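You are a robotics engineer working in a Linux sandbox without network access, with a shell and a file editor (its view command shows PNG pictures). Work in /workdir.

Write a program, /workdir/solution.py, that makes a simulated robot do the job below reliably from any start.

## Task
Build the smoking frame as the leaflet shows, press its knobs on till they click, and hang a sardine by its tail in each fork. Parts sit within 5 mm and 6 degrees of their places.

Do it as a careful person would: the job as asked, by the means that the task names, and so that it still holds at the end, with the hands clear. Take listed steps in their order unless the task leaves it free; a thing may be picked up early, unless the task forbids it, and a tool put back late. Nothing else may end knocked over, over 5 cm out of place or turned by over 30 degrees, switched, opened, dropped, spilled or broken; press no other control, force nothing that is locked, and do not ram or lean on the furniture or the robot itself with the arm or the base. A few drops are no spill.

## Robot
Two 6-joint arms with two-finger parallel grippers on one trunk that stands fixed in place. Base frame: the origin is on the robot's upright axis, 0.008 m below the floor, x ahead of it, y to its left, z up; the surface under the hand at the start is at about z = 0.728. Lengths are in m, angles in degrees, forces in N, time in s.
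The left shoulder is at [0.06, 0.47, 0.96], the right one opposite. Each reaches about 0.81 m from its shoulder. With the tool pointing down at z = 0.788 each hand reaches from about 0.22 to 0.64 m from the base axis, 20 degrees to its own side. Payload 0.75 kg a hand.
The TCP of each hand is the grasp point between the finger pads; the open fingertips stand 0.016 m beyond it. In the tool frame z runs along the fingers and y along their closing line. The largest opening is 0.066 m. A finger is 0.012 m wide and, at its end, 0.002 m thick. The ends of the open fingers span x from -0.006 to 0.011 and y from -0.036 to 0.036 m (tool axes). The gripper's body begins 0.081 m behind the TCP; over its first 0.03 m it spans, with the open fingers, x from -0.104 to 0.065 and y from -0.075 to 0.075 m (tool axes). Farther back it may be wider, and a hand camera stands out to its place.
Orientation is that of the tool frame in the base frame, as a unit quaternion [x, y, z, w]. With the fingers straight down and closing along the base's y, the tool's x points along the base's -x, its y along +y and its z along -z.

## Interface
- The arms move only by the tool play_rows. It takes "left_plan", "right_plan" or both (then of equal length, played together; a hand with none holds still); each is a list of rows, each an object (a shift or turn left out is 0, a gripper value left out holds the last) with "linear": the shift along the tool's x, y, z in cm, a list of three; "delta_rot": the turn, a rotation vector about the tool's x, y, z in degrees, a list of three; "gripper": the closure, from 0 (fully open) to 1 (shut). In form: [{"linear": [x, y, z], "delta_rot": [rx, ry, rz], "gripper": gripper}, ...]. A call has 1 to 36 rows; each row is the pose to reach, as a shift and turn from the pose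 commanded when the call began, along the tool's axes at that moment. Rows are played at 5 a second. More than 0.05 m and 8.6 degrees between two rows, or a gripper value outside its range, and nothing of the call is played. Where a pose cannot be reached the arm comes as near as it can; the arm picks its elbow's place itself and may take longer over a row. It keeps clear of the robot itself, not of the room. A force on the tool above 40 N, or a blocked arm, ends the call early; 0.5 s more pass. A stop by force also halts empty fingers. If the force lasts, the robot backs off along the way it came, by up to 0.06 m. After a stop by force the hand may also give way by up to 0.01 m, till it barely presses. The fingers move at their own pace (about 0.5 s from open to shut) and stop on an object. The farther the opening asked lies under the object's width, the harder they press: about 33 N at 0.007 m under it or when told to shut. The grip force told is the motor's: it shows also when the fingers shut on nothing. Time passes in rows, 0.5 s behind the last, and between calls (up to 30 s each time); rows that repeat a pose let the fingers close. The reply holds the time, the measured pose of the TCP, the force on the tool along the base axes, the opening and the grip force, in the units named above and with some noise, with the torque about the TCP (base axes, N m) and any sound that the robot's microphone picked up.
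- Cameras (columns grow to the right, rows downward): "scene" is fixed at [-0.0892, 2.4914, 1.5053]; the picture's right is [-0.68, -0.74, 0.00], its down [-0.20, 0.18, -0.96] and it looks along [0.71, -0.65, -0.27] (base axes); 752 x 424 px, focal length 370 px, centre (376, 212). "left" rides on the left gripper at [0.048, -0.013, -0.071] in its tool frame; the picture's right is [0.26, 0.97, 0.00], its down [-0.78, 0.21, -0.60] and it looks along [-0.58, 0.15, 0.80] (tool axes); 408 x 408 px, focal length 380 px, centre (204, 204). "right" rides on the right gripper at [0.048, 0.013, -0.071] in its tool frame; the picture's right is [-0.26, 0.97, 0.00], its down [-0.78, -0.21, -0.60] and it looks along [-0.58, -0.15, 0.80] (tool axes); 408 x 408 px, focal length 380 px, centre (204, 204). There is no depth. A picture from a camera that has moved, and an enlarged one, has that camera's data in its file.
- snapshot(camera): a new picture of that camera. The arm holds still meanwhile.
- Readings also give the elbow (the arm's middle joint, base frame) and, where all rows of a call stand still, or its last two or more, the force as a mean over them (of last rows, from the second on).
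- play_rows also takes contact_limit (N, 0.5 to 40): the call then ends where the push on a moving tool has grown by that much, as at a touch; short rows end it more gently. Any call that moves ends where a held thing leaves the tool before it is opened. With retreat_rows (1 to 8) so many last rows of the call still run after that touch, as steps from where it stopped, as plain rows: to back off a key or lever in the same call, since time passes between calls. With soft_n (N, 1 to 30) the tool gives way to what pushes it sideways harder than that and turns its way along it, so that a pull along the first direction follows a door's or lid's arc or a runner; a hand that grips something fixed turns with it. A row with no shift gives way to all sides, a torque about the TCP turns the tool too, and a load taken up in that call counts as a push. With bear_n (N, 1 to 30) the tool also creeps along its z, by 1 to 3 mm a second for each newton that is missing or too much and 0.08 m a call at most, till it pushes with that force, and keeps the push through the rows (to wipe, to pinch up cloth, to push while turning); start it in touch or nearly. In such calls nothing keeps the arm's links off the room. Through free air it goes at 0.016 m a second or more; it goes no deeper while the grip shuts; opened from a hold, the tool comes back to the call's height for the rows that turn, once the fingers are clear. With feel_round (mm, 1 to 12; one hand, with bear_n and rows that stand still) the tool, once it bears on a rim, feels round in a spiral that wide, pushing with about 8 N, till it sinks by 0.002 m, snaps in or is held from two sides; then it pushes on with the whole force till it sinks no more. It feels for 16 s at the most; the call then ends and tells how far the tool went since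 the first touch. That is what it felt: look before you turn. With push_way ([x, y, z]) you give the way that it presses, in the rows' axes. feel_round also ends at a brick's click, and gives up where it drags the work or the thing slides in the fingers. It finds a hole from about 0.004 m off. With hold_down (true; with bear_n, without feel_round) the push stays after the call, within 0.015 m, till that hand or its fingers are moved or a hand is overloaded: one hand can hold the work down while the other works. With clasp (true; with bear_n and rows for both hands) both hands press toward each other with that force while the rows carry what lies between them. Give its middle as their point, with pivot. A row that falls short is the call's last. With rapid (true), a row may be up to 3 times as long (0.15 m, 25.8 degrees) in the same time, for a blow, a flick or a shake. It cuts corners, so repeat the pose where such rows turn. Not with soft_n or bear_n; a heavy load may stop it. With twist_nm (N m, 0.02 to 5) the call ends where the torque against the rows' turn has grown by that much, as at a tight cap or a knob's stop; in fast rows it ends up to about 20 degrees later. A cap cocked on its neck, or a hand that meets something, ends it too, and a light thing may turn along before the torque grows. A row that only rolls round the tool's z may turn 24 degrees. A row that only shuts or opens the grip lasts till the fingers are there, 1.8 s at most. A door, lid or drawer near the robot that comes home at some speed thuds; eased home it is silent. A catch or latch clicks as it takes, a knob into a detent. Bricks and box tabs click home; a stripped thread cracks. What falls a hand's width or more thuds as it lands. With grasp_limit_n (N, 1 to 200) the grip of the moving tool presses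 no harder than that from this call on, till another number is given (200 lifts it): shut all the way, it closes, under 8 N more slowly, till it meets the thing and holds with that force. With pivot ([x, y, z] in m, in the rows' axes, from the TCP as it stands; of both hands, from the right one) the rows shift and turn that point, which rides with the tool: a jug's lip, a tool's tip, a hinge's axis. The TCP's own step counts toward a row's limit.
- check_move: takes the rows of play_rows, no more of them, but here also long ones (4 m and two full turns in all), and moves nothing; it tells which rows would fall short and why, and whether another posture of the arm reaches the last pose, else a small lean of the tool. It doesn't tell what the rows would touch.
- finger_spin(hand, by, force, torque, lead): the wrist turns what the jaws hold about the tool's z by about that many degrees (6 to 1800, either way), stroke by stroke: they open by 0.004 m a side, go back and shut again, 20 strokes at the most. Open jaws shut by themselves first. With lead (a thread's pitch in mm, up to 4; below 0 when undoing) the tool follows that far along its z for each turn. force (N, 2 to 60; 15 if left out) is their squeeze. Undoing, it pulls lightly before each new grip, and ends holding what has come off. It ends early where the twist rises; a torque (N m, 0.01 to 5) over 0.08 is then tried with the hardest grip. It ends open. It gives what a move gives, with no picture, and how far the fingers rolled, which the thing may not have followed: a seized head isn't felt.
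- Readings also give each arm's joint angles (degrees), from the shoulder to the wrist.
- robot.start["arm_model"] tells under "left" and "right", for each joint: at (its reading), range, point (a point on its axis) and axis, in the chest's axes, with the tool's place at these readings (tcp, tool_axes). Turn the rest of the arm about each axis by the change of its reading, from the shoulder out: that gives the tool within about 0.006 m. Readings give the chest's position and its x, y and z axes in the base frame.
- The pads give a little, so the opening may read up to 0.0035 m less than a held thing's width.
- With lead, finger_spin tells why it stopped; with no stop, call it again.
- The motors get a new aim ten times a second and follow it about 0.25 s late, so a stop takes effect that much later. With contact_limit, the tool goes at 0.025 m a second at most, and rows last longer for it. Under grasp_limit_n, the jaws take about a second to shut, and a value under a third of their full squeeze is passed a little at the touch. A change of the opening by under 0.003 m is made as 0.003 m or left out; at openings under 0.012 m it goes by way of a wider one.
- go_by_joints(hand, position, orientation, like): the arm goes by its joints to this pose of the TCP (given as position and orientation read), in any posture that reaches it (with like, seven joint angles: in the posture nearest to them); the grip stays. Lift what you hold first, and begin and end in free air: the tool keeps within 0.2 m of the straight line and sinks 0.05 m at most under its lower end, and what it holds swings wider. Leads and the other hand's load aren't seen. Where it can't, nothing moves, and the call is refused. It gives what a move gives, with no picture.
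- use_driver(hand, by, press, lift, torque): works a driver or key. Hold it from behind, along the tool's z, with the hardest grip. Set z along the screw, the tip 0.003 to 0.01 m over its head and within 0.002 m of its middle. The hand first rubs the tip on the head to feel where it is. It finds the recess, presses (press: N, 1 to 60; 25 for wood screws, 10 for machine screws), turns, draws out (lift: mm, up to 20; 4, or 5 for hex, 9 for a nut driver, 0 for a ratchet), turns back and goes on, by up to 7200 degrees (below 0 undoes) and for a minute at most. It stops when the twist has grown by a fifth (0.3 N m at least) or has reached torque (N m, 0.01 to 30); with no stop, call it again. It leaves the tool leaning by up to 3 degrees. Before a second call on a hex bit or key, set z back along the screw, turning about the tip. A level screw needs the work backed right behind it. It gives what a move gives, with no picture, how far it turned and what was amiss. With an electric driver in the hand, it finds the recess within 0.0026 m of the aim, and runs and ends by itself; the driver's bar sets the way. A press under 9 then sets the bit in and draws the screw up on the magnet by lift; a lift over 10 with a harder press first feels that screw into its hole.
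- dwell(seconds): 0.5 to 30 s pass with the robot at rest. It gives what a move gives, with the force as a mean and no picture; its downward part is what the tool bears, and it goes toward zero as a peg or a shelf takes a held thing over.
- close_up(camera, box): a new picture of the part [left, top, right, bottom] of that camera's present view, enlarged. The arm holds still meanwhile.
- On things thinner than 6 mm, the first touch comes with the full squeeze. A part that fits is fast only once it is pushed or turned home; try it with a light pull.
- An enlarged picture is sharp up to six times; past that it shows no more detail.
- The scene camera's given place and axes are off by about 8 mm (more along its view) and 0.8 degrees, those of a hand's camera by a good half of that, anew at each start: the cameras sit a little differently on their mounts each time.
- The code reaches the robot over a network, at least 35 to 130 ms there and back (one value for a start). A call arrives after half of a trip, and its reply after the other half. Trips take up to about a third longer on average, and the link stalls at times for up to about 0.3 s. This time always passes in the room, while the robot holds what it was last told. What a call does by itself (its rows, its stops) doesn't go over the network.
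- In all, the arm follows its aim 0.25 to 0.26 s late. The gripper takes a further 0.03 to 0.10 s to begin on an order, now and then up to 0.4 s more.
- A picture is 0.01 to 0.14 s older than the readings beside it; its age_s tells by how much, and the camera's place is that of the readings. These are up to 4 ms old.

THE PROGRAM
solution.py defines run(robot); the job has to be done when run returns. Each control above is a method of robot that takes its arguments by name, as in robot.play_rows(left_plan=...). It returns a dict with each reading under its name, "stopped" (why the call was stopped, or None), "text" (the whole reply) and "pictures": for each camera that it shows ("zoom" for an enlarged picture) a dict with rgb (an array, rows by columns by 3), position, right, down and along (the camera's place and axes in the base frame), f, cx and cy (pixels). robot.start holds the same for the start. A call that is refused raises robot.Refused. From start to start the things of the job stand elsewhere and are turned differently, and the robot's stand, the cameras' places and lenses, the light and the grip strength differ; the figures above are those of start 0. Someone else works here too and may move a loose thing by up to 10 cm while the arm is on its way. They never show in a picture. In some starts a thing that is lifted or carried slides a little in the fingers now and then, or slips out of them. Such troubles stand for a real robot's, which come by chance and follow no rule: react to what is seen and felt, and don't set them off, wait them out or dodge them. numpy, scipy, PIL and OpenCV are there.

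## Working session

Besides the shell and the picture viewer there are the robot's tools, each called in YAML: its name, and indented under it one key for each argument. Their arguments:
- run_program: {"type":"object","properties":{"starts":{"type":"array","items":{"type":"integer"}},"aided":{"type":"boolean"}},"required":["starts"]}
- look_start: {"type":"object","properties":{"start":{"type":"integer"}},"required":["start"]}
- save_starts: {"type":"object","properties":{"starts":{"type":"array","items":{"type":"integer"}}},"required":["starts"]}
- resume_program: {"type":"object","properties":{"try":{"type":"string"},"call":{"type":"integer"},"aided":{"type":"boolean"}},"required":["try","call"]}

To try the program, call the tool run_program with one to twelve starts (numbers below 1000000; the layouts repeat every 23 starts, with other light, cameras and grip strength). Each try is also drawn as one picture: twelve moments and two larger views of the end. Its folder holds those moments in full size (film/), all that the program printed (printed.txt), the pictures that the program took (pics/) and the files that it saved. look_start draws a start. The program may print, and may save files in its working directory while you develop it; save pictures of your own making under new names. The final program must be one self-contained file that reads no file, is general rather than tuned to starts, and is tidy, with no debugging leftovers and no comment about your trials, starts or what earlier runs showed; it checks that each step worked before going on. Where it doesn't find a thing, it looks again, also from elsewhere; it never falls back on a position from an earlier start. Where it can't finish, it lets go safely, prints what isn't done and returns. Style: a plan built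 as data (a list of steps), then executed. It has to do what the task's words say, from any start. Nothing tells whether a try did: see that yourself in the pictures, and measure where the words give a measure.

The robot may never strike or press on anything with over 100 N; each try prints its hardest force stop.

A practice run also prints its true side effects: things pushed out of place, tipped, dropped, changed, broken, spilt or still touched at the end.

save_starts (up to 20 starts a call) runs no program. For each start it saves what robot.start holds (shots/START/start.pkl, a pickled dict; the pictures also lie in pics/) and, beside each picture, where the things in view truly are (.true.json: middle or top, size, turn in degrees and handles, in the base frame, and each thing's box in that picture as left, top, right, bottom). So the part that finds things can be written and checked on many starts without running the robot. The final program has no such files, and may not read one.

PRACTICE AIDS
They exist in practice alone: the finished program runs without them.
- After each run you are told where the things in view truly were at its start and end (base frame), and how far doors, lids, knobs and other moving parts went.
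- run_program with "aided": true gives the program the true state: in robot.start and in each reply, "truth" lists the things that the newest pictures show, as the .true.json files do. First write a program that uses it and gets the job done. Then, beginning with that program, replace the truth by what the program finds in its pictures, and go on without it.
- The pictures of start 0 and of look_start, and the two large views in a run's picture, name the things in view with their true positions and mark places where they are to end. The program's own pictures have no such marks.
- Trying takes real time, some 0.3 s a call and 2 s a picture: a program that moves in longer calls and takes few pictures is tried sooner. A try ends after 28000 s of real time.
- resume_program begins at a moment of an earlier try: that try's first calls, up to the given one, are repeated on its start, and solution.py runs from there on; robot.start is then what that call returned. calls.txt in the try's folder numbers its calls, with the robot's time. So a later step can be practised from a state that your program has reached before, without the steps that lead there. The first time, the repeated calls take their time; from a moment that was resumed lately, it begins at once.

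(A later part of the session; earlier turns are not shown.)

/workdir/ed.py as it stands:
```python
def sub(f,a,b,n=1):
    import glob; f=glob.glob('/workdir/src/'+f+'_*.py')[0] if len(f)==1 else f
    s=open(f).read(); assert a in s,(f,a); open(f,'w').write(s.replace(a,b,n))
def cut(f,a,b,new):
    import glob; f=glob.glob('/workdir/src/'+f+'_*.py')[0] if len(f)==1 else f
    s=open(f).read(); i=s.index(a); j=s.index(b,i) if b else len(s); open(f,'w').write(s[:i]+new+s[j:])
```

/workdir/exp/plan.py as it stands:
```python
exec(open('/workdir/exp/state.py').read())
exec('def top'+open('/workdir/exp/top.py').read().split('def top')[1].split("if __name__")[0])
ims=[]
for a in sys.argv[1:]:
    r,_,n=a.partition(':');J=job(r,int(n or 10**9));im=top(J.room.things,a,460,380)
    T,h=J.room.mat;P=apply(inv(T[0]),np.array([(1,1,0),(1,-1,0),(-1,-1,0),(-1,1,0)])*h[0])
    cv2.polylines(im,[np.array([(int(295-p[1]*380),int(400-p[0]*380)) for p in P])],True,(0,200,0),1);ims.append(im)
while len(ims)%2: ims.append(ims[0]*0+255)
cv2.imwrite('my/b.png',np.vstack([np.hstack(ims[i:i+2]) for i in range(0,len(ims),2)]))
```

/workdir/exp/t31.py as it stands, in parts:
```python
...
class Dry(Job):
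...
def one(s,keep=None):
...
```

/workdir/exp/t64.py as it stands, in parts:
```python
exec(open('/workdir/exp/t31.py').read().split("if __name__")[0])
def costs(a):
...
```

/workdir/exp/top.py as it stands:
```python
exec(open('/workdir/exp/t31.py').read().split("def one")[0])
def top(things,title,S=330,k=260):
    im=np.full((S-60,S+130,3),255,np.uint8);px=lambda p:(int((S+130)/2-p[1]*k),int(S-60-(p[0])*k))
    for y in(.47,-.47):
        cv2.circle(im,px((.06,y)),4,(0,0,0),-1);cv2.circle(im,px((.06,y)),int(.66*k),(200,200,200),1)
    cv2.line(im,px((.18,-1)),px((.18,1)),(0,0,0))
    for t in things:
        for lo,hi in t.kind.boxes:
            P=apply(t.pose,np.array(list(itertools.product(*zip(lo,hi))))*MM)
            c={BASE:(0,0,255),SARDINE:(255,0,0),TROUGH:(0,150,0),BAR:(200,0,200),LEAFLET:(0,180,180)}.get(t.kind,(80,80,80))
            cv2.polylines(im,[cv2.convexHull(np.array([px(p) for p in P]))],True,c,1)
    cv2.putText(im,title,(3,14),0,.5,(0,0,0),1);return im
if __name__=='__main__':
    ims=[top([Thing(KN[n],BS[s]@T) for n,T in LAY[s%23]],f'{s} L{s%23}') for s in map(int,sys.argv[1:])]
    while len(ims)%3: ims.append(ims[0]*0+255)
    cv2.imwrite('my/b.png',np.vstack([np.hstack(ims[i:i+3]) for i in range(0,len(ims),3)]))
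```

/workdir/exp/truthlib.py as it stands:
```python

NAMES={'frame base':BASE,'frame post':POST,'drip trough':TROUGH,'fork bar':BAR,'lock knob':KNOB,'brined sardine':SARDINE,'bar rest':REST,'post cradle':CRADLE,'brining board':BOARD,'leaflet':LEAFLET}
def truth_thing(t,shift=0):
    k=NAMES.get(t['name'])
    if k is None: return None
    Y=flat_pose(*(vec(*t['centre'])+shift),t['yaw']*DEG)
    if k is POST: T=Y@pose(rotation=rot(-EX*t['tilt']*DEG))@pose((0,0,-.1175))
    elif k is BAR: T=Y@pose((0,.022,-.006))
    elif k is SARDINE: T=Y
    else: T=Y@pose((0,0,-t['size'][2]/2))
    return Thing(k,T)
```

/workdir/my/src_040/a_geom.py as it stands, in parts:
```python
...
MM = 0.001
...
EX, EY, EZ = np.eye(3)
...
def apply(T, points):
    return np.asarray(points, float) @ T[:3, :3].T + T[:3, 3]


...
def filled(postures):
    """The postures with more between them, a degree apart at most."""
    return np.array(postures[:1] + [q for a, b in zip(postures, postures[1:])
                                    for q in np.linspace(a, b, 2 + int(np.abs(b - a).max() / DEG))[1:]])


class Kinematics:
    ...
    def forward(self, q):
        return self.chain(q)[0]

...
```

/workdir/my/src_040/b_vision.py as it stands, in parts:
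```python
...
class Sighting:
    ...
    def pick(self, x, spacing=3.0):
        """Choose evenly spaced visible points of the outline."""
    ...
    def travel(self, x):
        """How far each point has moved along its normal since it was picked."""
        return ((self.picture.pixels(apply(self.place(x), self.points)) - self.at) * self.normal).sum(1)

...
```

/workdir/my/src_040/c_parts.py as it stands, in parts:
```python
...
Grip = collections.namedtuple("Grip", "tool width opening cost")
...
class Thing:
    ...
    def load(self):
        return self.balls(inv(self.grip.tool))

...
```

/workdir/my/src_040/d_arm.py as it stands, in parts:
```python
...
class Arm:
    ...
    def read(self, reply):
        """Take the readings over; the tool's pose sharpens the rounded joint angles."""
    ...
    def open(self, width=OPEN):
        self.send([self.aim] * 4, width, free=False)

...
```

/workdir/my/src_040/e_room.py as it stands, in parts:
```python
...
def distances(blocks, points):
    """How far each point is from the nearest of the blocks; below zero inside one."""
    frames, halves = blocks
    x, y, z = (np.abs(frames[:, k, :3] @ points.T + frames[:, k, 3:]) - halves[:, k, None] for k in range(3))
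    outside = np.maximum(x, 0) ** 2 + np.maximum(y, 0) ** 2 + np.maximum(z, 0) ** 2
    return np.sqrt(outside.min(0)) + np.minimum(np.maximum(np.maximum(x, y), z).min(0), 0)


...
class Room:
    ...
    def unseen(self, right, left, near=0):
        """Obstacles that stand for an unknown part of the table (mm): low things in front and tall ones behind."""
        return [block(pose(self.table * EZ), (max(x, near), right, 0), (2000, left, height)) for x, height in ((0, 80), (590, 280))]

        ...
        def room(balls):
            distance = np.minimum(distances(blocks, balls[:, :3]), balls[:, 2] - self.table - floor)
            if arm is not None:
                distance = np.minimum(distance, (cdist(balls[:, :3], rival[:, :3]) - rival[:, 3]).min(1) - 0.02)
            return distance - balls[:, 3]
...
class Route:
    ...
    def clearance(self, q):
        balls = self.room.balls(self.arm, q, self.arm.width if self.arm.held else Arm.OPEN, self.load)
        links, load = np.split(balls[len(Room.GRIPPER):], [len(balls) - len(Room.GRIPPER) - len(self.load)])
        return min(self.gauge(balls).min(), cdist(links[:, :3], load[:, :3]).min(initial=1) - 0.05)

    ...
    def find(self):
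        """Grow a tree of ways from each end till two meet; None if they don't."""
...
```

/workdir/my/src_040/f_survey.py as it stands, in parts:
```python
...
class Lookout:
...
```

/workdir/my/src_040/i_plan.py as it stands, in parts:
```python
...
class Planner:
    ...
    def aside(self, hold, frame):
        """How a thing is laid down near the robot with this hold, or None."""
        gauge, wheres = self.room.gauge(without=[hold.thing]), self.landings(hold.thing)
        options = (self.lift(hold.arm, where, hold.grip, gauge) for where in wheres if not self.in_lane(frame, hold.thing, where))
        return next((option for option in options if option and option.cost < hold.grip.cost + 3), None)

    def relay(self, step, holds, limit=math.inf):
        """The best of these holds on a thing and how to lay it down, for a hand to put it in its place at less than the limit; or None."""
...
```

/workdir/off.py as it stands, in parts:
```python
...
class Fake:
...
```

```bash
cd /workdir; python3 exp/calls.py 040_start2003 324 340 2>&1 | cut -c1-200 | tail -20; cat src/e_room.py
```

```text
324 close_up right
325 play l 35 746.2 [0.2687, 0.5301, 1.2089] [-14.6, -35.5, 95.3, -1.5, 95.4, 5.0] [1.6, -0.2, 3.7] 0.0659  
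326 go_b l 0 747.0 [0.2686, 0.5315, 1.2089] [-15.1, -35.5, 95.3, -1.5, 95.4, 5.0] [0.6, -0.4, 2.2] 0.0659 [-15.0, -36.0, 95.0, -2.0, 95.0, 5.0] 
327 play r 27 753.0 [0.3929, -0.0086, 0.8083] [54.7, 52.8, 53.8, -1.6, 71.6, -37.7] [-1.5, -2.3, 1.4] 0.0659  
328 snapshot right
329 play r 9 755.8 [0.3948, -0.0057, 0.7717] [54.7, 56.6, 53.8, -1.6, 67.4, -37.2] [-2.0, -2.3, 0.8] 0.03  
330 play r 8 758.0 [0.398, -0.0035, 0.7566] [54.6, 58.1, 53.7, -1.7, 64.9, -37.8] [-1.8, -3.2, 2.6] 0.03  
331 play r 3 759.2 [0.3947, -0.0078, 0.7517] [54.6, 58.2, 54.7, -1.7, 64.9, -37.7] [1.4, 0.6, 0.2] 0.03  
332 play r 3 760.3 [0.397, -0.0058, 0.7557] [54.6, 58.1, 53.9, -1.9, 65.4, -37.5] [-3.9, -6.7, 1.6] 0.03  
333 play r 6 762.3 [0.3972, -0.0053, 0.7558] [54.6, 58.1, 53.9, -1.8, 65.2, -37.5] [-1.9, -3.1, 3.2] 0.0176  
334 play r 15 765.9 [0.3934, -0.0071, 0.8326] [54.7, 51.7, 51.2, -1.5, 75.5, -37.6] [1.3, 0.3, -4.3] 0.0176  
335 play r 36 774.2 [0.2765, -0.1728, 1.0359] [54.1, 1.1, 93.4, -0.4, 84.6, 76.2] [-0.5, -0.3, -5.5] 0.0176  
336 play r 28 777.0 [0.2782, -0.174, 1.0404] [53.6, 0.8, 92.8, 0.1, 85.1, 118.4] [0.1, -0.2, -0.5] 0.0  ['heard: thud, thud', 'stopped in row 9 (right hand): the held thing left the tool; the commande
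337 play r 4 778.6 [0.278, -0.1743, 1.0404] [53.6, 0.8, 92.8, 0.1, 85.1, 118.4] [0.0, -0.2, 0.1] 0.03  
338 play r 12 781.5 [0.2774, -0.1751, 1.1072] [53.6, 0.4, 80.6, 0.1, 96.6, 118.4] [-3.6, -3.4, -2.9] 0.03  
339 play r 16 785.4 [0.2748, -0.5298, 1.2129] [-17.0, -35.5, 95.0, 1.6, 93.6, -5.4] [2.3, 0.9, 3.7] 0.0659  
340 go_b r 0 786.2 [0.2747, -0.5294, 1.2117] [-15.7, -35.5, 95.1, 0.3, 93.8, -4.6] [0.7, -0.8, 2.7] 0.0659 [-15.0, -36.0, 95.0, -0.0, 94.0, -4.0] 


# ---------------------------------------------------------------------------
# The room: what the arms have to keep clear of, and ways through it
# ---------------------------------------------------------------------------

def gripper_balls():
    """Balls (x, y, z, radius, share of the opening) that cover the gripper in the tool's frame."""
    balls = []
    for side in (1, -1):
        for xs, y, z, r in (((-1, 3, 7.4), 0.8, 15, 1.1), ((-1.5, 7), 2.5, 10, 2.1), ((-3, 7), 4.8, 2, 3.5),
                            ((-6, 8), 7.8, -9, 5.5), ((-9, 8), 12.5, -25, 8.5), ((-15, 12), 16, -42, 11),
                            ((-19, 0, 18), 18, -58, 12), ((-10, 8), 18, -76, 13)):
            balls += [(x, side * y, z, r, side * 500) for x in xs]
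    balls += [(x, y, -100, 20, 0) for x in (-15, 12) for y in (-58, -29, 0, 29, 58)]
    balls += [(-84, y, z, 22, 0) for y in (-8, 8) for z in (-105, -130)]
    balls += [(-50, 0, -135, 25, 0), (0, 0, -140, 38, 0), (0, 0, -195, 42, 0), (54, -13, -80, 15, 0), (54, 13, -80, 15, 0)]
    return np.array(balls, float) * MM


def block(T, low, high):
    """An obstacle: a box given by two corners (mm) in the frame T."""
    low, high = vec(*low) * MM, vec(*high) * MM
    return inv(T @ pose((low + high) / 2)), np.abs(high - low) / 2


def distances(blocks, points):
    """How far each point is from the nearest of the blocks; below zero inside one."""
    frames, halves = blocks
    x, y, z = (np.abs(frames[:, k, :3] @ points.T + frames[:, k, 3:]) - halves[:, k, None] for k in range(3))
    outside = np.maximum(x, 0) ** 2 + np.maximum(y, 0) ** 2 + np.maximum(z, 0) ** 2
    return np.sqrt(outside.min(0)) + np.minimum(np.maximum(np.maximum(x, y), z).min(0), 0)


def bundle(blocks):
    return [np.array(part) for part in zip(*blocks)]


class Room:
    GRIPPER = gripper_balls()
    TRUNK_FRONT, TRUNK_TOP = 0.185, 0.838
    TRUNK = [block(pose((TRUNK_FRONT, 0, TRUNK_TOP)), (-580, -620, -63), (0, 620, 0)),
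             block(np.eye(4), (-300, -90, 833), (-90, 90, 1600))]
    CLUTTER = 0.03   # a thing of this height may lie anywhere

    def __init__(self, arms):
        self.arms = arms
        self.table = 0.722
        self.things, self.mat = [], None
        self.unknown = self.unseen(-2000, 2000)
        self.rng = np.random.default_rng(0)

    def unseen(self, right, left, near=0):
        """Obstacles that stand for an unknown part of the table (mm): low things in front and tall ones behind."""
        return [block(pose(self.table * EZ), (max(x, near), right, 0), (2000, left, height)) for x, height in ((0, 80), (590, 280))]

    def all(self, kind):
        return [thing for thing in self.things if thing.kind is kind]

    def other(self, arm):
        return next(a for a in self.arms if a is not arm)

    def holder(self):
        return next((arm for arm in self.arms if arm.held), None)

    def hand_balls(self, tool, width):
        centres = self.GRIPPER[:, :3] + np.outer(self.GRIPPER[:, 4], EY) * width
        return np.column_stack([apply(tool, centres), self.GRIPPER[:, 3]])

    def headroom(self, tool, width):
        """How far the hand is above the mat and the boards."""
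        balls = self.hand_balls(tool, width)
        boards = bundle(self.unknown + [b for board in self.all(BOARD) for b in board.blocks()])
        over = distances(boards, balls[:, :3] * (1, 1, 0) + (self.table + 5 * MM) * EZ) < balls[:, 3] + 2 * MM
        return (balls[:, 2] - balls[:, 3] - self.table - BOARD_HEIGHT * MM * over).min()

    def balls(self, arm, q, width, load=None):
        tool, points, _ = arm.kin.chain(q)
        links = np.vstack([np.linspace(points[1], points[2], 7)[2:], np.linspace(points[2], points[3], 9)[1:]])
        balls = [self.hand_balls(tool, width), np.column_stack([links, np.full(len(links), 0.042)])]
        if load is not None:
            balls.append(np.column_stack([apply(tool, load[:, :3]), load[:, 3]]))
        return np.vstack(balls)

    def blocks(self, without):
        return bundle(self.TRUNK + self.unknown + [b for t in self.things if t not in without for b in t.blocks()])

    def gauge(self, arm=None, without=(), floor=0.0):
        """A function that tells how much room each of some balls has; with an arm, the other arm counts."""
        blocks = self.blocks(without)
        if arm is not None:
            other = self.other(arm)
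            rival = np.vstack([self.balls(other, q, other.width) for q in [other.q] + other.bound_for])

        def room(balls):
            distance = np.minimum(distances(blocks, balls[:, :3]), balls[:, 2] - self.table - floor)
            if arm is not None:
                distance = np.minimum(distance, (cdist(balls[:, :3], rival[:, :3]) - rival[:, 3]).min(1) - 0.02)
            return distance - balls[:, 3]
        return room


class Route:
    """The search for postures that lead an arm, with what it holds, through free air to a goal."""

    MARGIN = 0.03
    BACKMOST = -45 * DEG                  # how far a shoulder may lean back
    STRAIGHTEST = 40 * DEG                # how far an elbow may stretch
    SWING = vec(1, 1, 1, 0.5, 0.5, 0.4)   # how much each joint moves the hand

    def __init__(self, room, arm, goal):
        self.room, self.arm, self.rng = room, arm, room.rng
        self.gauge = room.gauge(arm, [arm.held], Room.CLUTTER)
        self.load = arm.held.load() if arm.held else np.zeros((0, 4))
        self.start, self.goal = arm.q, goal
        self.ends = [(q, self.clearance(q) - 2 * MM) for q in (self.start, goal)]

    def clearance(self, q):
        balls = self.room.balls(self.arm, q, self.arm.width if self.arm.held else Arm.OPEN, self.load)
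        links, load = np.split(balls[len(Room.GRIPPER):], [len(balls) - len(Room.GRIPPER) - len(self.load)])
        return min(self.gauge(balls).min(), cdist(links[:, :3], load[:, :3]).min(initial=1) - 0.05)

    def free(self, a, b):
        """Whether the way between two postures has room; near a tight end, it only has to lead out."""
        steps = np.linspace(b, a, 2 + int(np.abs((b - a) * self.SWING).max() / DEG))
        return all(self.clearance(q) >= min([self.MARGIN] + [has + 0.04 * np.abs(q - end).max() for end, has in self.ends])
                   for q in [b, *self.rng.permutation(steps[1:])])

    def allows(self, q):
        return (q is not None and self.arm.kin.slack(q) > 5 * DEG and abs(q[4]) > 15 * DEG
                and q[1] > self.BACKMOST and q[2] > self.STRAIGHTEST)

    def escapes(self, q):
        """Postures above and behind this one."""
        T, kin = self.arm.kin.forward(q), self.arm.kin
        inward = unit((kin.shoulder - T[:3, 3]) * (1, 1, 0))
        return [kin.nearest(shifted(T, by * way), q) for by in (0.05, 0.1, 0.2) for way in (EZ, EZ + inward, -T[:3, 2])]

    def find(self):
        """Grow a tree of ways from each end till two meet; None if they don't."""
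        if self.free(self.start, self.goal):
            return [self.goal]
        trees = [[self.start]], [[self.goal]]
        first = [q for pair in zip(self.escapes(self.start), self.escapes(self.goal)) for q in pair]
        for k in range(2500):
            tree, facing = trees[k % 2], trees[1 - k % 2]
            q = first[k] if k < len(first) else (
                tree[self.rng.integers(len(tree))][-1] + self.rng.normal(size=6) * self.rng.uniform(2, 20) * DEG / self.SWING)
            if not self.allows(q):
                continue
            near, far = (min(ways, key=lambda way: norm((way[-1] - q) * self.SWING)) for ways in (tree, facing))
            if self.free(near[-1], q):
                tree.append(near + [q])
                if self.free(far[-1], q):
                    way = near + [q] + far[::-1]
                    return self.shortened(way[::-1] if k % 2 else way)
                if len(tree) > 150:
                    break
        return None

    def shortened(self, way):
        if len(way) == 1:
            return []
        k = next(k for k in range(len(way) - 1, 0, -1) if k == 1 or self.free(way[0], way[k]))
        return [way[k]] + self.shortened(way[k:])
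```

```bash
cd /workdir; cat src/d_arm.py
```

```text
# ---------------------------------------------------------------------------
# One arm: its readings, its calibration and moves that allow for soft joints
# ---------------------------------------------------------------------------

class Trouble(Exception):
    """A step did not work; it may be tried again."""


class Stopped(Trouble):
    """A move ended early."""


class Missing(Trouble):
    """The whole table was searched in vain."""


class Lost(Trouble):
    """A thing is not where it was expected."""

    def __init__(self, thing):
        super().__init__(f"the {thing.kind.name} is not to be seen where it was expected")
        self.thing = thing


class Arm:
    """Poses and postures here are true ones; only the rows sent are in the motors' terms."""

    OPEN = 0.066
    STRETCHED = vec(0, 70, 40, 0, 20, 0) * DEG
    STIFFNESS = vec(43, 265, 227, 78, 37, 10)   # of each joint, N m a radian
    # The arm's unknown errors, each with the size to be expected of it.
    DOUBT = np.r_[
        [4 * MM] * 3, [0.5 * DEG] * 3,        # 0: the camera's shift and turn on its mount
        vec(2, 1.5, 1.5, 4, 3, 4) * DEG,      # 6: the joints' offsets
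        vec(0.05, 0.05, 0.2, 0.2) * DEG,      # 12: how the four loaded joints give under a torque
        [4 * MM] * 3, [0.4 * DEG] * 2,        # 16: the shoulder's shift and lean
        [1 * MM] * 3]                         # 21: the links' lengths and sideways offset

    def __init__(self, robot, side):
        start = robot.start
        model = start["arm_model"][side]
        self.robot, self.side = robot, side
        self.kin = self.nominal = Kinematics(model, vec(*start["chest position"]))
        self.motors = np.array(model["at"])[Kinematics.JOINTS] * DEG
        self.stated_mount = inv(self.nominal.forward(self.motors)) @ self.stated_camera(start["pictures"][side])
        self.errors = np.zeros(len(self.DOUBT))
        self.read(start)
        self.band_shift = np.zeros((2, 6))
        self.aim = self.motors + self.band(self.motors).mean(0)
        self.command = self.nominal.forward(self.aim)
        self.command_known = False
        self.held, self.bound_for, self.way_out = None, [], []
        self.sounds = collections.Counter()
        self.lens = self.develop(start["pictures"][side])

    @staticmethod
    def stated_camera(data):
        u, _, v = np.linalg.svd(np.column_stack([data["right"], data["down"], data["along"]]))
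        return pose(data["position"], u @ v)

    def call(self, control, **arguments):
        """Use one of the robot's controls, and take note of what was heard meanwhile."""
        reply = getattr(self.robot, control)(**arguments)
        self.sounds.update(re.findall("[a-z]+", " ".join(re.findall("heard: (.*)", reply["text"]))))
        return reply

    def read(self, reply):
        """Take the readings over; the tool's pose sharpens the rounded joint angles."""
        q = np.array(reply[self.side + "_joint angles"])[Kinematics.JOINTS] * DEG
        T, J = self.nominal.forward(q), self.nominal.jacobian(q)
        turn = rotvec(Rotation.from_quat(reply[self.side + "_orientation"]).as_matrix() @ T[:3, :3].T)
        miss = np.r_[reply[self.side + "_position"] - T[:3, 3], turn, np.zeros(6)]
        weight = 1 / np.r_[[0.12 * MM] * 3, [0.07 * DEG] * 3, [0.03 * DEG] * 6]
        self.motors = q + np.linalg.lstsq(np.vstack([J, np.eye(6)]) * weight[:, None], miss * weight, rcond=None)[0]
        self.width = reply[self.side + "_width"]
        self.force = vec(*reply[self.side + "_wrist_force"])

    def weight(self, q):
        """The torque of the arm's own weight about each joint."""
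        T, points, axes = self.nominal.chain(q)
        torque = np.zeros(6)
        for mass, centre, joints in ((0.8, (points[1] + points[2]) / 2, 2), (0.75, (points[2] + points[3]) / 2, 3),
                                     (0.8, apply(T, (-0.01, 0, -0.11)), 6)):
            lever = centre - points[:joints]
            torque[:joints] += 9.81 * mass * (lever[:, 0] * axes[:joints, 1] - lever[:, 1] * axes[:joints, 0])
        return torque

    def band(self, q):
        """How far each joint's aim has to be from it to move it down and up, against weight and friction."""
        torque = self.weight(q)
        sag = torque * vec(0, 0.16, 0.17, 0.7, 0.38, 0)
        friction = np.abs(torque) * 0.07 + vec(0.29, 0.21, 0.22, 0.1, 0.08, 0.27)
        return np.array([-sag - friction, -sag + friction]) * DEG + self.band_shift

    def feel_band(self, before, aims):
        """Shift the bands by how far the joints fell short of where these aims should have dragged them."""
        low, high = self.band(self.motors)
        expected = before
        for aim in aims:
            expected = np.clip(expected, aim - high, aim - low)
        short = np.clip(expected - self.motors, -0.6 * DEG, 0.6 * DEG)
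        upward = aims[-1] - self.motors > (low + high) / 2
        self.band_shift += short * np.where([~upward, upward], 0.3, 0.2)
        middle = self.band_shift.mean(0)
        self.band_shift = middle + np.clip(self.band_shift - middle, -0.1 * (high - low), 0.1 * (high - low))

    def misreading(self, motors, errors):
        return errors[6:12] + np.r_[0, errors[12:16], 0] * self.weight(motors)

    def steady(self, q):
        """Whether the arm's weight takes up the play of its shoulder."""
        return self.weight(q)[1] > 2.0

    def body(self, errors):
        return self.nominal.altered(errors[16:19], errors[19:21], errors[21:24])

    def learn(self, errors):
        self.errors, self.kin = errors, self.body(errors)
        self.kin.limits = self.nominal.limits + self.misreading(self.STRETCHED, errors)[:, None]

    def mount(self, errors=None):
        errors = self.errors if errors is None else errors
        return pose(self.stated_mount[:3, 3] + errors[:3], rot(errors[3:6]) @ self.stated_mount[:3, :3])

    def camera(self, motors, errors):
        return self.body(errors).forward(motors + self.misreading(motors, errors)) @ self.mount(errors)

    @property
    def q(self):
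        return self.motors + self.misreading(self.motors, self.errors)

    @property
    def tool(self):
        return self.kin.forward(self.q)

    # -- pictures

    def finger_place(self, side, width, errors=None):
        return inv(self.mount(errors)) @ pose((0, side * width / 2, 0))

    def develop(self, data):
        """The picture, whose stated place also tells the joint angles more finely than the readings."""
        picture = Picture(data, None)
        finer = self.nominal.nearest(self.stated_camera(data) @ inv(self.stated_mount), self.motors, -4 * DEG)
        if finer is not None and np.abs(finer - self.motors).max() < 3 * DEG:
            self.motors = finer
        picture.arm, picture.motors, picture.width = self, self.motors, self.width
        return self.register(picture)

    def register(self, picture):
        """Give a picture its camera's pose and the fingers' places by the present calibration."""
        picture.camera, picture.opening = self.camera(picture.motors, self.errors), None
        picture.screens = [(FINGERS[side], self.finger_place(side, picture.width), 1.2 * MM) for side in FINGERS]
        return picture

    def snapshot(self):
        return self.develop(self.call("snapshot", camera=self.side)["pictures"][self.side])

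    def close_up(self, points, border=6):
        """An enlarged picture of the part of the view in which the points show."""
        pixels = self.lens.pixels(apply(inv(self.tool @ self.mount()), points))
        low, high = pixels.min(0) - border, pixels.max(0) + border
        full = self.lens.size.min()
        side = max((high - low).max(), full / 6)
        if side > 0.8 * full:
            return self.snapshot()
        corner = np.clip((low + high - side) / 2, 0, self.lens.size - side).astype(int)
        box = corner.tolist() + (corner + int(side)).tolist()
        return self.develop(self.call("close_up", camera=self.side, box=box)["pictures"]["zoom"])

    # -- moves

    def send(self, aims, grip=None, free=True, **options):
        """Play the motors' aims as rows, in free air or not; returns why they were stopped, if they were."""
        before, forward = self.motors, self.nominal.forward
        aims = [aim for a, b in zip([self.aim] + aims, aims)
                for aim in np.linspace(a, b, 2 + int(max(vec(*gap(forward(a), forward(b))) / (0.047, 8.2 * DEG))))[1:]]
        for first in range(0, len(aims), 36):
            part = aims[first:first + 36]
            rows = []
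            for aim in part:
                step = inv(self.command) @ forward(aim)
                rows.append({"linear": (step[:3, 3] * 100).tolist(), "delta_rot": (rotvec(step) / DEG).tolist()})
                if grip is not None:
                    rows[-1]["gripper"] = float(np.clip(1 - grip / self.OPEN, 0, 1))
            try:
                reply = self.call("play_rows", **{self.side + "_plan": rows}, **options)
            except self.robot.Refused as refusal:
                raise Trouble(f"a move was refused: {refusal}") from refusal
            self.read(reply)
            stopped = reply["stopped"] or ("out of reach" if "out of reach" in reply["text"] else None)
            self.track([self.aim] + part, stopped)
            if stopped:
                return stopped
        if free:
            self.feel_band(before, aims)
        return None

    def track(self, aims, stopped):
        """Keep count of the commanded pose, from which the next rows are measured."""
        measured = self.nominal.forward(self.motors)
        self.aim = aims[-1]
        if stopped and "row's line" in stopped:
            line = [a + t * (b - a) for a, b in zip(aims, aims[1:]) for t in np.linspace(0, 1, 8)]
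            self.aim = min(line, key=lambda aim: gap(self.nominal.forward(aim), measured)[0])
        elif stopped:
            self.aim = self.motors
        self.command = self.nominal.forward(self.aim)
        self.command_known = self.command_known and self.aim is aims[-1]

    def by_joints(self, aim):
        """In free air, command an aim absolutely; this also gets through the straight wrist."""
        T = self.nominal.forward(aim)
        try:
            reply = self.call("go_by_joints", hand=self.side, position=T[:3, 3].tolist(), like=np.insert(aim / DEG, 2, 0).tolist(),
                              orientation=Rotation.from_matrix(T[:3, :3]).as_quat().tolist())
        except self.robot.Refused:
            return self.send(list(np.linspace(self.aim, aim, 8)[1:]))
        self.read(reply)
        self.command_known = True
        self.track([self.aim, aim], reply["stopped"])
        return reply["stopped"]

    def go(self, postures, grip=None):
        """Go through postures in free air."""
        pace = (0.025, 5 * DEG) if self.held else ()
        for bent, run in itertools.groupby(filled([self.q] + postures), lambda q: abs(q[4]) > 12 * DEG):
            run = list(run)
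            for leg in [run] if bent else np.array_split(run, 1 + len(run) // 20):
                stopped = self.follow(leg, *pace, grip=grip) if bent else self.by_joints(self.aim_for(leg[-1]))
                if stopped:
                    raise Stopped(stopped)
        if np.abs(self.q - postures[-1]).max() > 8 * DEG:
            raise Stopped("the arm came to another posture")
        if not self.command_known:
            self.by_joints(self.aim)

    def aim_for(self, q, lead=0):
        """The aim that brings the arm to a posture, with each joint moving down (-1), up (1) or neither."""
        motors = q - self.misreading(q - self.misreading(q, self.errors), self.errors)
        low, high = self.band(motors)
        return motors + low + (high - low) * (1 + lead) / 2

    def lead(self):
        low, high = self.band(self.motors)
        return np.clip(2 * (self.aim - self.motors - low) / (high - low) - 1, -1, 1)

    def follow(self, postures, step=0.035, turn=7 * DEG, grip=None, **options):
        """Go through the postures, easing in and out, with sag and friction allowed for."""
        dense = filled([self.q] + list(postures))
        poses = [self.kin.forward(q) for q in dense]
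        rows = np.cumsum([0] + [max(vec(*gap(a, b)) / (step, turn)) + 1e-9 for a, b in zip(poses, poses[1:])])
        count = math.ceil(rows[-1]) + 2
        pace = np.minimum(1, np.minimum(np.arange(count) + 1, count - np.arange(count)) / 3)
        marks = np.r_[0, np.cumsum(pace)] / pace.sum() * rows[-1]
        path = np.column_stack([np.interp(marks, rows, dense[:, j]) for j in range(6)])
        lead, aims = self.lead(), []
        for before, q in zip(path, path[1:]):
            lead = np.clip(lead + np.clip((q - before) / (0.06 * DEG), -1.2, 1.2), -1, 1)
            aims.append(self.aim_for(q, lead))
        return self.send(aims + aims[-1:] * 2, grip, **options)

    def straight(self, poses, like=None):
        """The postures along straight lines through the poses, or None where they jump or end."""
        q = self.q if like is None else like
        postures = []
        for A, B in zip([self.kin.forward(q)] + list(poses), poses):
            count = math.ceil(max(vec(*gap(A, B)) / (0.008, 3 * DEG)) + 1e-6)
            for k in range(count):
                following = self.kin.nearest(between(A, B, (k + 1) / count), q, -DEG)
                if following is None or np.abs(following - q).max() > 25 * DEG:
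                    return None
                q = following
                postures.append(q)
        return postures

    def line(self, *poses, step=0.008, turn=3 * DEG, **options):
        postures = self.straight(poses)
        if postures is None:
            raise Trouble("a straight move is out of reach")
        stopped = self.follow(postures, step, turn, **options)
        if stopped:
            raise Stopped(stopped)

    def deviation(self, goal, point):
        """How far a point of the tool and the tool's turn are from a goal, and how the joints change that."""
        tool, J = self.tool, self.kin.jacobian(self.q)
        J[:3] += np.cross(J[3:].T, tool[:3, :3] @ point).T
        return np.r_[apply(goal, point) - apply(tool, point), rotvec(goal[:3, :3] @ tool[:3, :3].T)], J

    def settle(self, goal, slack=(1, 1, 2), twist_slack=(1, 1, 1), point=(0, 0, 0), frame=np.eye(3), tries=7):
        """Nudge single joints till the tool's point is at its goal within slack (mm, degrees)."""
        scale = 1 / np.r_[vec(*slack) * MM, vec(*twist_slack) * DEG]
        to_frame = np.kron(np.eye(2), frame.T) * scale[:, None]
        scatter = vec(0.06, 0.1, 0.14, 0.15, 0.17, 0.14) * DEG
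        for attempt in range(tries + 1):
            miss, J = (to_frame @ part for part in self.deviation(goal, point))
            if np.abs(miss).max() <= 1 or attempt == tries:
                break
            choices = []
            for used in map(np.array, list(itertools.product((0, 1), repeat=6))[1:]):
                move = np.linalg.solve((J * used).T @ (J * used) + np.eye(6) / (4 * DEG) ** 2, (J * used).T @ miss)
                choices.append((np.sum((J @ move - miss) ** 2) + np.sum((J * scatter * used) ** 2), move))
            move = min(choices, key=lambda choice: choice[0])[1]
            move = move / max(1, np.abs(move).max() / (2 * DEG))
            lead = np.where(np.abs(move) > 0.02 * DEG, np.sign(move), np.clip(self.lead(), -0.4, 0.4))
            stopped = self.send([self.aim_for(self.q + move, lead)] * 3)
            if stopped:
                raise Stopped(stopped)
        return np.abs(miss).max()

    def press(self, goal, point, most):
        """Push down with a point of the tool, harder and harder but without straying from the goal.

        Returns the force at which something clicked, or None.
        """
        aims, clicked = [self.aim], None
        self.hear("snap", "click")
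        for force in range(3, most + 1, 3):
            miss, J = self.deviation(goal, point)
            print('   press', force, (miss / np.repeat((MM, DEG), 3)).round(1), self.force)  # DEBUG
            if norm(miss[:2]) > 7 * MM or miss[2] > 12 * MM or norm(self.force) > 35:
                break
            correction = np.linalg.lstsq(J, miss * (1.2, 1.2, 0, 0.7, 0.7, 0.7), rcond=0.01)[0]
            aims.append(aims[-1] + correction - 3 * J[2] / self.STIFFNESS)
            if self.send([(aims[-2] + aims[-1]) / 2] + aims[-1:] * 2, free=False):
                return None
            if self.hear("snap", "click"):
                clicked = force
                break
        self.send(aims[::-1], free=False)
        return clicked

    def hear(self, *sounds):
        """Whether one of these sounds was heard since it was last asked for."""
        return sum(self.sounds.pop(sound, 0) for sound in sounds) > 0

    def haul(self, poses):
        """Draw something along these poses, pulling as much harder as it drags, and ease off at the end."""
        strain = np.zeros(6)
        for T in poses + poses[-1:]:
            q = self.kin.nearest(T, self.q, -DEG)
            if q is None or self.send(list(np.linspace(self.aim, self.aim_for(q) + strain, 6)[[1, 2, 3, 4, 5, 5]]), free=False):
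                break
            strain += vec(1.5, 0.8, 0.8, 0.5, 0.5, 0.5) * (q - self.q)
            strain /= max(1, norm(strain * self.STIFFNESS) / 8, np.abs(strain).max() / (6 * DEG))
            print('   haul', ((T - self.tool)[:3, 3] / MM).round(1), (strain * self.STIFFNESS).round(2), self.force, self.width)  # DEBUG
        self.send(list(np.linspace(self.aim, self.aim_for(self.q), 10)[1:]), free=False)

    def stroke(self, poses, point, force):
        """Go along these poses while a point of the tool bears down with a force."""
        aims, q = [self.aim], self.q
        for T in poses:
            before, q = q, self.kin.nearest(T, q, -3 * DEG)
            if q is None:
                break
            aim = self.aim_for(q, np.sign(q - before)) - force * self.deviation(T, point)[1][2] / self.STIFFNESS
            aims += list(np.linspace(aims[-1], np.clip(aim, *self.nominal.limits.T * 0.998), 5)[1:])
        self.send(aims, free=False)

    def withdraw(self):
        """Go back into free air by the way that was noted for it."""
        way, self.way_out = self.way_out, []
        if way:
            self.command_known = False
            self.line(*way, free=False)

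    def holds(self):
        return 0.5 * self.held.grip.width < self.width < self.held.grip.width + 3 * MM

    def check_hold(self):
        if not self.holds():
            raise Trouble(f"the {self.held.kind.name} is not in the {self.side} hand")

    def open(self, width=OPEN):
        self.send([self.aim] * 4, width, free=False)

    def shut(self, force=200):
        self.send([self.aim] * 6, 0.0, free=False, grasp_limit_n=force)
```

```bash
cd /workdir; grep -l -E "left the tool|is not in the" runs/0[234]*/out.txt | wc -l; ls -d runs/0[234]* | wc -l; cat > exp/t70.py <<'E'
import pickle,sys,glob,numpy as np
for f in sorted(glob.glob('/workdir/runs/0[234]*/out.txt')):
    t=open(f).read()
    if 'left the tool' not in t: continue
    d=f[:-8]
    try: log=pickle.load(open(d+'/log.pkl','rb'))
    except Exception as e: print(d,'nolog');continue
    for e in log:
        r=e.get('reply')
        if r and r.get('stopped') and 'left the tool' in r['stopped']:
            side='left' if 'left hand' in r['stopped'] else 'right'
            st=[l for l in t.split('\n') if ' try ' in l and int(l.split()[-1])<=e['n']]
            print(d[14:],e['n'],r['time_s'],side,r[side+'_position'],st[-1][:22] if st else '', 'GAVE UP' if 'Giving up' in t else '')
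E
python3 exp/t70.py 2>&1 | tail -40
```

```text
14
111
022_start13 205 476.4 left [0.3778, 0.1632, 0.779] the trough at -86 mm a GAVE UP
022_start13 316 723.0 right [0.4991, -0.3743, 1.1773] the fork bar at +0 mm  GAVE UP
023_start19 400 929.8 left [0.4897, 0.3357, 1.1526] the fork bar at +0 mm  GAVE UP
023_start37 348 822.8 left [0.4243, 0.25, 0.9306] the fork bar at +0 mm  GAVE UP
027_start10 279 619.3 right [0.4966, -0.3417, 0.819] the trough at +86 mm a GAVE UP
027_start10 763 1648.2 left [0.6885, 0.1988, 0.7675] the sardine at +87 mm  GAVE UP
027_start10 785 1703.0 left [0.6964, 0.1955, 0.7659] the sardine at +87 mm  GAVE UP
027_start10 809 1758.5 left [0.705, 0.1943, 0.7631] the sardine at +87 mm  GAVE UP
027_start10 847 1836.5 right [0.6685, -0.5502, 0.7719] the sardine at +87 mm  GAVE UP
027_start10 915 1986.1 left [0.6951, 0.1985, 0.7742] the sardine at -29 mm  GAVE UP
029_start10 319 686.5 right [0.3549, -0.2476, 0.8142] the fork bar at +0 mm  
029_start10 433 942.5 right [0.3559, -0.2428, 0.7827] the fork bar at +0 mm  
034_start12 206 474.1 left [0.4043, 0.1332, 0.8142] the trough at -86 mm a 
034_start14 293 696.2 left [0.3232, 0.1206, 0.7859] the fork bar at +0 mm  
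034_start19 261 596.4 right [0.3591, -0.1139, 0.8187] the trough at +86 mm a 
035_start59 345 768.7 right [0.3396, -0.5462, 0.9717] the knob at -190 mm al GAVE UP
040_start2003 336 777.0 right [0.2782, -0.174, 1.0404] the fork bar at +0 mm  GAVE UP
```

```bash
cd /workdir; cat exp/t31.py; python3 exp/plan.py 040_start2003:330 040_start2104 2>&1 | tail -3
```

```text
import os; os.environ['OMP_NUM_THREADS']='1';os.environ['OPENBLAS_NUM_THREADS']='1'
import sys; sys.path.insert(0,'/workdir')
from off import *
exec(open('exp/truthlib.py').read())
LAY,BS=pickle.load(open('my/lay.pkl','rb'));KN={k.name:k for k in NAMES.values()}
log,pics=load('016');NEW=pickle.load(open('my/lay2.pkl','rb'))
def world(s):
    L=Lookout(Fake(log,pics));B=BS[s];R=L.room;R.table=B[2,3];R.unknown=[]
    R.things=[Thing(KN[n],B@T) for n,T in LAY[s%23] if n!='leaflet']
    b=[t.middle for t in R.all(BOARD)];bar=R.all(BAR)[0];M=flat_pose(*bar.pose[:2,3],R.table,yaw_of(bar.pose)+math.pi/2)
    R.mat=bundle([block(M,(-100,-600,-999),(600,600,999))])
    if s%23 in NEW:
        R.things=[Thing(KN[n],B@T) for n,T in NEW[s%23][0]];M,h=NEW[s%23][1];R.mat=bundle([(inv(B@M),h)])
    R.unknown=R.unseen(-2000,2000,1100)
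    F=Frame();F.base=R.all(BASE)[0]
    return L,F,Planner(R)
class Dry(Job):
    def __init__(J,L,F,P): J.eyes,J.frame,J.planner,J.room=L,F,P,L.room;J.out='';J.c=None;J.trace=[]
    def slide(J,c,parts):
        T=c.thing.pose@c.grip.tool;ch=T@c.pick.way[-1]@inv(T)
        for p in parts: p.pose=ch@p.pose
        J.out+='D' if parts[0].kind is BASE else 'd';J.trace.append([Thing(t.kind,t.pose) for t in J.room.things])
    def take(J,c): J.c=c
    def set_down(J,arm,o):
        arm.held.pose=o.way;J.out+='a' if o is not J.errand.pick else 'X';arm.held=None;J.trace.append([Thing(t.kind,t.pose) for t in J.room.things])
    def draw(J,c):
        if c.grip.width: return J.slide(c,[c.thing])
        T=c.thing.pose@c.grip.tool;c.thing.pose=shifted(c.thing.pose,(apply(T@c.pick.way[-1],FINGERTIP)-apply(T,FINGERTIP))*(1,1,0));J.out+='h' 
def one(s,keep=None):
    L,F,P=world(s);R=L.room;out=[];t0=time.time();J=Dry(L,F,P)
    st=F.steps[0]
    while not st.done:
        st.tries+=.5;J.c=None;J.clear(st)
        if J.c: J.c.arm.held=J.c.thing;J.c.thing.grip=J.c.grip;J.errand=J.c
    out.append(J.out or '.')
    for st in [s for s in F.steps if s.kind]:
        st.tries=1
        J.out='';J.c=None;things=[t for t in R.all(st.kind) if t not in F.whole()]
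        try:
            for k in range(9):
                if not J.c: J.fetch(st)
            if not J.c: raise Trouble()
            c=J.c;th=c.thing;p=c.put
            out.append(J.out+(f'{c.arm.side[0]}{c.cost:.0f}' if p else 'rel'))
        except Trouble:
            if not things: out.append('---');continue
            th=things[0];pk=any(P.picks(a,t) for a in R.arms for t in things);pt=any(f(g) for f in[P.putting(a,st) for a in R.arms] for g in st.kind.grips)
            out.append(J.out+('REL' if pk and pt else 'PUT' if pk else 'PIK' if pt else 'NON'))
        st.thing=th;th.pose=st.seat(th)
    if keep is not None: keep+=J.trace
    B=F.base.pose
    return f'{s:3d} L{s%23:<2d} {BS[s][0,3]:.2f} {BS[s][1,3]:+.2f} {yaw_of(BS[s])/DEG:4.0f} '+' '.join(out)+(f' -> {B[0,3]:.2f} {B[1,3]:.2f} {yaw_of(B)/DEG:.0f}' if 'D' in ''.join(out) else '')+f' {time.time()-t0:.0f}s'
UNIQ=list({(s%23,round(BS[s][0,3]/.02),round(BS[s][1,3]/.02)):s for s in sorted(BS,reverse=True) if BS[s] is not None}.values())
if __name__=='__main__':
    import multiprocessing as mp
    ss=[int(a) for a in sys.argv[1:]] or sorted(UNIQ,key=lambda s:(s%23,s))
    with mp.Pool(2) as p:
        for r in p.imap(one,ss): print(r,flush=True)
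```

```bash
cd /workdir; cat > exp/t71.py <<'E'
"""collect carry cases from dry runs"""
exec(open('/workdir/exp/t31.py').read().split("if __name__")[0])
def cases(s):
    out=[]
    def take(J,c):
        J.c=c;R=J.room
        if c.put: goal=c.put.postures[0]
        else:
            st=next(x for x in J.frame.steps if x.kind is c.thing.kind and not x.thing)
            o=J.planner.aside(c,J.frame) if not J.frame.steps[0].done else (J.planner.relay(st,[c]) or [0,None])[1]
            if not o: return
            goal=o.postures[-1]
        out.append(dict(s=s,things=[(t.kind.name,t.pose) for t in R.things],k=R.things.index(c.thing),side=c.arm.side,q=c.pick.postures[-1],goal=goal,grip=tuple(c.grip),table=R.table,mat=R.mat,put=bool(c.put)))
    Dry.take=take;one(s);return out
if __name__=='__main__':
    import multiprocessing as mp
    with mp.Pool(2) as p: C=sum(p.map(cases,[0,2,25,59,13,7,18,22,45,48,9,11,16,3]),[])
    pickle.dump(C,open('my/carry.pkl','wb'));print(len(C))
E
time python3 exp/t71.py 2>&1 | tail -3
cat > exp/t72.py <<'E'
"""carry routes: height and nearness to the edge"""
exec(open('/workdir/exp/t31.py').read().split("if __name__")[0])
C=pickle.load(open('my/carry.pkl','rb'));L=Lookout(Fake(log,pics));R=L.room
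def setcase(c):
    R.table,R.mat=c['table'],c['mat'];R.things=[Thing(KN[n],T) for n,T in c['things']];R.unknown=R.unseen(-2000,2000,1100)
    for a in R.arms: a.motors=L.PARKED;a.held=None
    a=R.arms[c['side']=='right'];a.motors=c['q'];a.held=R.things[c['k']];a.held.grip=Grip(*c['grip']);return a
def ev(c):
    a=setcase(c);t0=time.process_time();way=[];a.go=lambda w,g:way.extend(w)
    try: L.travel(a,c['goal'],False)
    except Trouble: return None
    t=time.process_time()-t0
    Q=filled([a.q]+way);ld=a.held.load()[:,:3];P=np.array([apply(a.kin.forward(q),ld).mean(0) for q in Q])
    h=P[:,2]-R.table;e=h+distances(R.mat,P*(1,1,0)+R.table*EZ)
    return h.max(),h.mean(),e.max(),e.mean(),(e>0.05).sum(),len(Q),t
if __name__=='__main__':
    import multiprocessing as mp
    with mp.Pool(2) as p: V=p.map(ev,C)
    for kind in 'post','trough','fork bar','knob','sardine':
      for put in True,False:
        v=[r for r,c in zip(V,C) if c['things'][c['k']][0]==kind and c['put']==put];ok=np.array([r for r in v if r])
        if len(ok): print(f'{kind:9}',int(put),len(v),len(ok),'mean',ok.mean(0).round(2),'max',ok.max(0).round(2))
E
time python3 exp/t72.py 2>&1 | tail -12; grep -n "def filled" -A5 src/a_geom.py
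```

```text
184
post      1 28 28 mean [  0.24   0.17   0.11  -0.04  26.82 140.04   0.03] max [  0.37   0.25   0.23   0.07  98.   194.     0.06]
trough    1 28 28 mean [ 0.17  0.12 -0.01 -0.12 17.61 79.21  0.03] max [  0.63   0.35   0.42   0.1  162.   247.     0.13]
trough    0 2 2 mean [  0.1    0.1   -0.01  -0.1    0.   119.5    0.01] max [  0.1    0.1    0.04  -0.09   0.   175.     0.01]
fork bar  1 13 13 mean [  0.32   0.24   0.12   0.04  56.38 149.92   0.04] max [  0.43   0.33   0.21   0.11 147.   234.     0.07]
fork bar  0 1 1 mean [  0.2    0.17   0.17   0.11 204.   223.     0.04] max [  0.2    0.17   0.17   0.11 204.   223.     0.04]
knob      1 28 28 mean [  0.33   0.23   0.08   0.01  30.57 115.86   0.03] max [  0.4    0.29   0.2    0.12 181.   193.     0.07]
sardine   1 64 64 mean [  0.33   0.26   0.2    0.05 130.53 228.     0.07] max [  0.53   0.4    0.43   0.22 261.   337.     0.16]
sardine   0 20 20 mean [  0.16   0.13   0.05  -0.03  23.8  105.1    0.03] max [  0.35   0.24   0.23   0.06 108.   289.     0.06]
119:def filled(postures):
120-    """The postures with more between them, a degree apart at most."""
121-    return np.array(postures[:1] + [q for a, b in zip(postures, postures[1:])
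122-                                    for q in np.linspace(a, b, 2 + int(np.abs(b - a).max() / DEG))[1:]])
123-
124-
real	3m34.233s
user	6m24.850s
sys	0m1.034s

real	0m5.745s
user	0m10.433s
sys	0m0.088s
```

```bash
cd /workdir; PYTHONPATH=. python3 - <<'E'
from ed import *
sub('e','''        self.ends = [(q, self.clearance(q) - 2 * MM) for q in (self.start, goal)]
''','''        self.ends = [(q, self.clearance(q) - 2 * MM) for q in (self.start, goal)]
        self.daring = math.inf
''')
sub('e','''    def free(self, a, b):''','''    def risk(self, q):
        """How easily the load would leave the table if it slipped: the higher it is and the nearer the mat's edge."""
        if not self.arm.held:
            return 0
        middle = apply(self.arm.kin.forward(q), self.load[:, :3].mean(0))
        return middle[2] + 2 * max(distances(self.room.mat, middle[None])[0], -0.28)

    def free(self, a, b):''')
sub('e''' '''.strip(),'''for end, has in self.ends])
                   for q in''','''for end, has in self.ends])
                   and self.risk(q) < self.daring for q in''')
sub('e','''    def find(self):
        """Grow''','''    def find(self):
        """A way that keeps a load as low and as far over the table as may be, or None."""
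        for leeway in (0.04, 0.1, 0.2) * bool(self.arm.held) + (math.inf,):
            self.daring = max(self.risk(self.start), self.risk(self.goal)) + leeway
            if way := self.search():
                return way
        return None

    def search(self):
        """Grow''')
E
time python3 exp/t72.py 2>&1 | tail -12
```

```text
post      1 28 28 mean [  0.24   0.17   0.11  -0.04  26.82 140.04   0.03] max [  0.37   0.25   0.23   0.07  98.   194.     0.06]
trough    1 28 28 mean [ 0.17  0.12 -0.01 -0.12 17.61 79.21  0.03] max [  0.63   0.35   0.42   0.1  162.   247.     0.13]
trough    0 2 2 mean [  0.1    0.1   -0.01  -0.1    0.   119.5    0.01] max [  0.1    0.1    0.04  -0.09   0.   175.     0.01]
fork bar  1 13 13 mean [  0.32   0.24   0.12   0.04  56.38 149.92   0.04] max [  0.43   0.33   0.21   0.11 147.   234.     0.07]
fork bar  0 1 1 mean [  0.2    0.17   0.17   0.11 204.   223.     0.04] max [  0.2    0.17   0.17   0.11 204.   223.     0.04]
knob      1 28 28 mean [  0.33   0.23   0.08   0.01  30.57 115.86   0.03] max [  0.4    0.29   0.2    0.12 181.   193.     0.07]
sardine   1 64 64 mean [  0.33   0.26   0.2    0.05 130.53 228.     0.07] max [  0.53   0.4    0.43   0.22 261.   337.     0.16]
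sardine   0 20 20 mean [  0.16   0.13   0.05  -0.03  23.8  105.1    0.03] max [  0.35   0.24   0.23   0.06 108.   289.     0.06]  File "<stdin>", line 14
    sub('e''' '''.strip(),'''for end, has in self.ends])
                                                      ^
SyntaxError: closing parenthesis ']' does not match opening parenthesis '('

real	0m5.717s
user	0m10.387s
sys	0m0.060s
```

```bash
cd /workdir; PYTHONPATH=. python3 - <<'E'
from ed import *
sub('e','''        self.ends = [(q, self.clearance(q) - 2 * MM) for q in (self.start, goal)]
''','''        self.ends = [(q, self.clearance(q) - 2 * MM) for q in (self.start, goal)]
        self.daring = math.inf
''')
sub('e','''    def free(self, a, b):''','''    def risk(self, q):
        """How easily the load would leave the table if it slipped: the higher it is and the nearer the mat's edge."""
        if not self.arm.held:
            return 0
        middle = apply(self.arm.kin.forward(q), self.load[:, :3].mean(0))
        return middle[2] + 2 * max(distances(self.room.mat, middle[None])[0], -0.28)

    def free(self, a, b):''')
sub('e','''for end, has in self.ends])
                   for q in''','''for end, has in self.ends])
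                   and self.risk(q) < self.daring for q in''')
sub('e','''    def find(self):
        """Grow''','''    def find(self):
        """A way that keeps a load as low and as far over the table as may be, or None."""
        for leeway in (0.04, 0.1, 0.2) * bool(self.arm.held) + (math.inf,):
            self.daring = max(self.risk(self.start), self.risk(self.goal)) + leeway
            if way := self.search():
                return way
        return None

    def search(self):
        """Grow''')
E
time python3 exp/t72.py 2>&1 | tail -12
```

```text
post      1 28 28 mean [  0.28   0.18   0.05  -0.05  11.5  133.96   0.05] max [  0.51   0.32   0.21   0.1  123.   235.     0.14]
trough    1 28 28 mean [ 0.13  0.1  -0.06 -0.15  2.36 69.36  0.25] max [  0.36   0.24   0.29   0.02  66.   212.     4.98]
trough    0 2 2 mean [  0.1    0.1   -0.01  -0.1    0.   119.5    0.02] max [  0.1    0.1    0.04  -0.09   0.   175.     0.02]
fork bar  1 13 13 mean [  0.37   0.26   0.1    0.03  55.77 157.85   0.12] max [  0.5    0.36   0.25   0.12 188.   260.     0.72]
fork bar  0 1 1 mean [  0.28   0.19   0.08   0.04  56.   215.     0.15] max [  0.28   0.19   0.08   0.04  56.   215.     0.15]
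knob      1 28 28 mean [  0.33   0.23   0.06  -0.02  20.21 127.54   0.1 ] max [  0.4    0.29   0.15   0.07 179.   232.     0.48]
sardine   1 64 64 mean [  0.27   0.2    0.02  -0.06  39.92 219.34   1.32] max [  0.52   0.35   0.27   0.15 268.   333.     4.49]
sardine   0 20 20 mean [  0.18   0.14   0.03  -0.04  21.15 106.25   0.08] max [  0.49   0.37   0.22   0.09 218.   283.     0.5 ]
real	0m52.155s
user	1m41.437s
sys	0m0.061s
```

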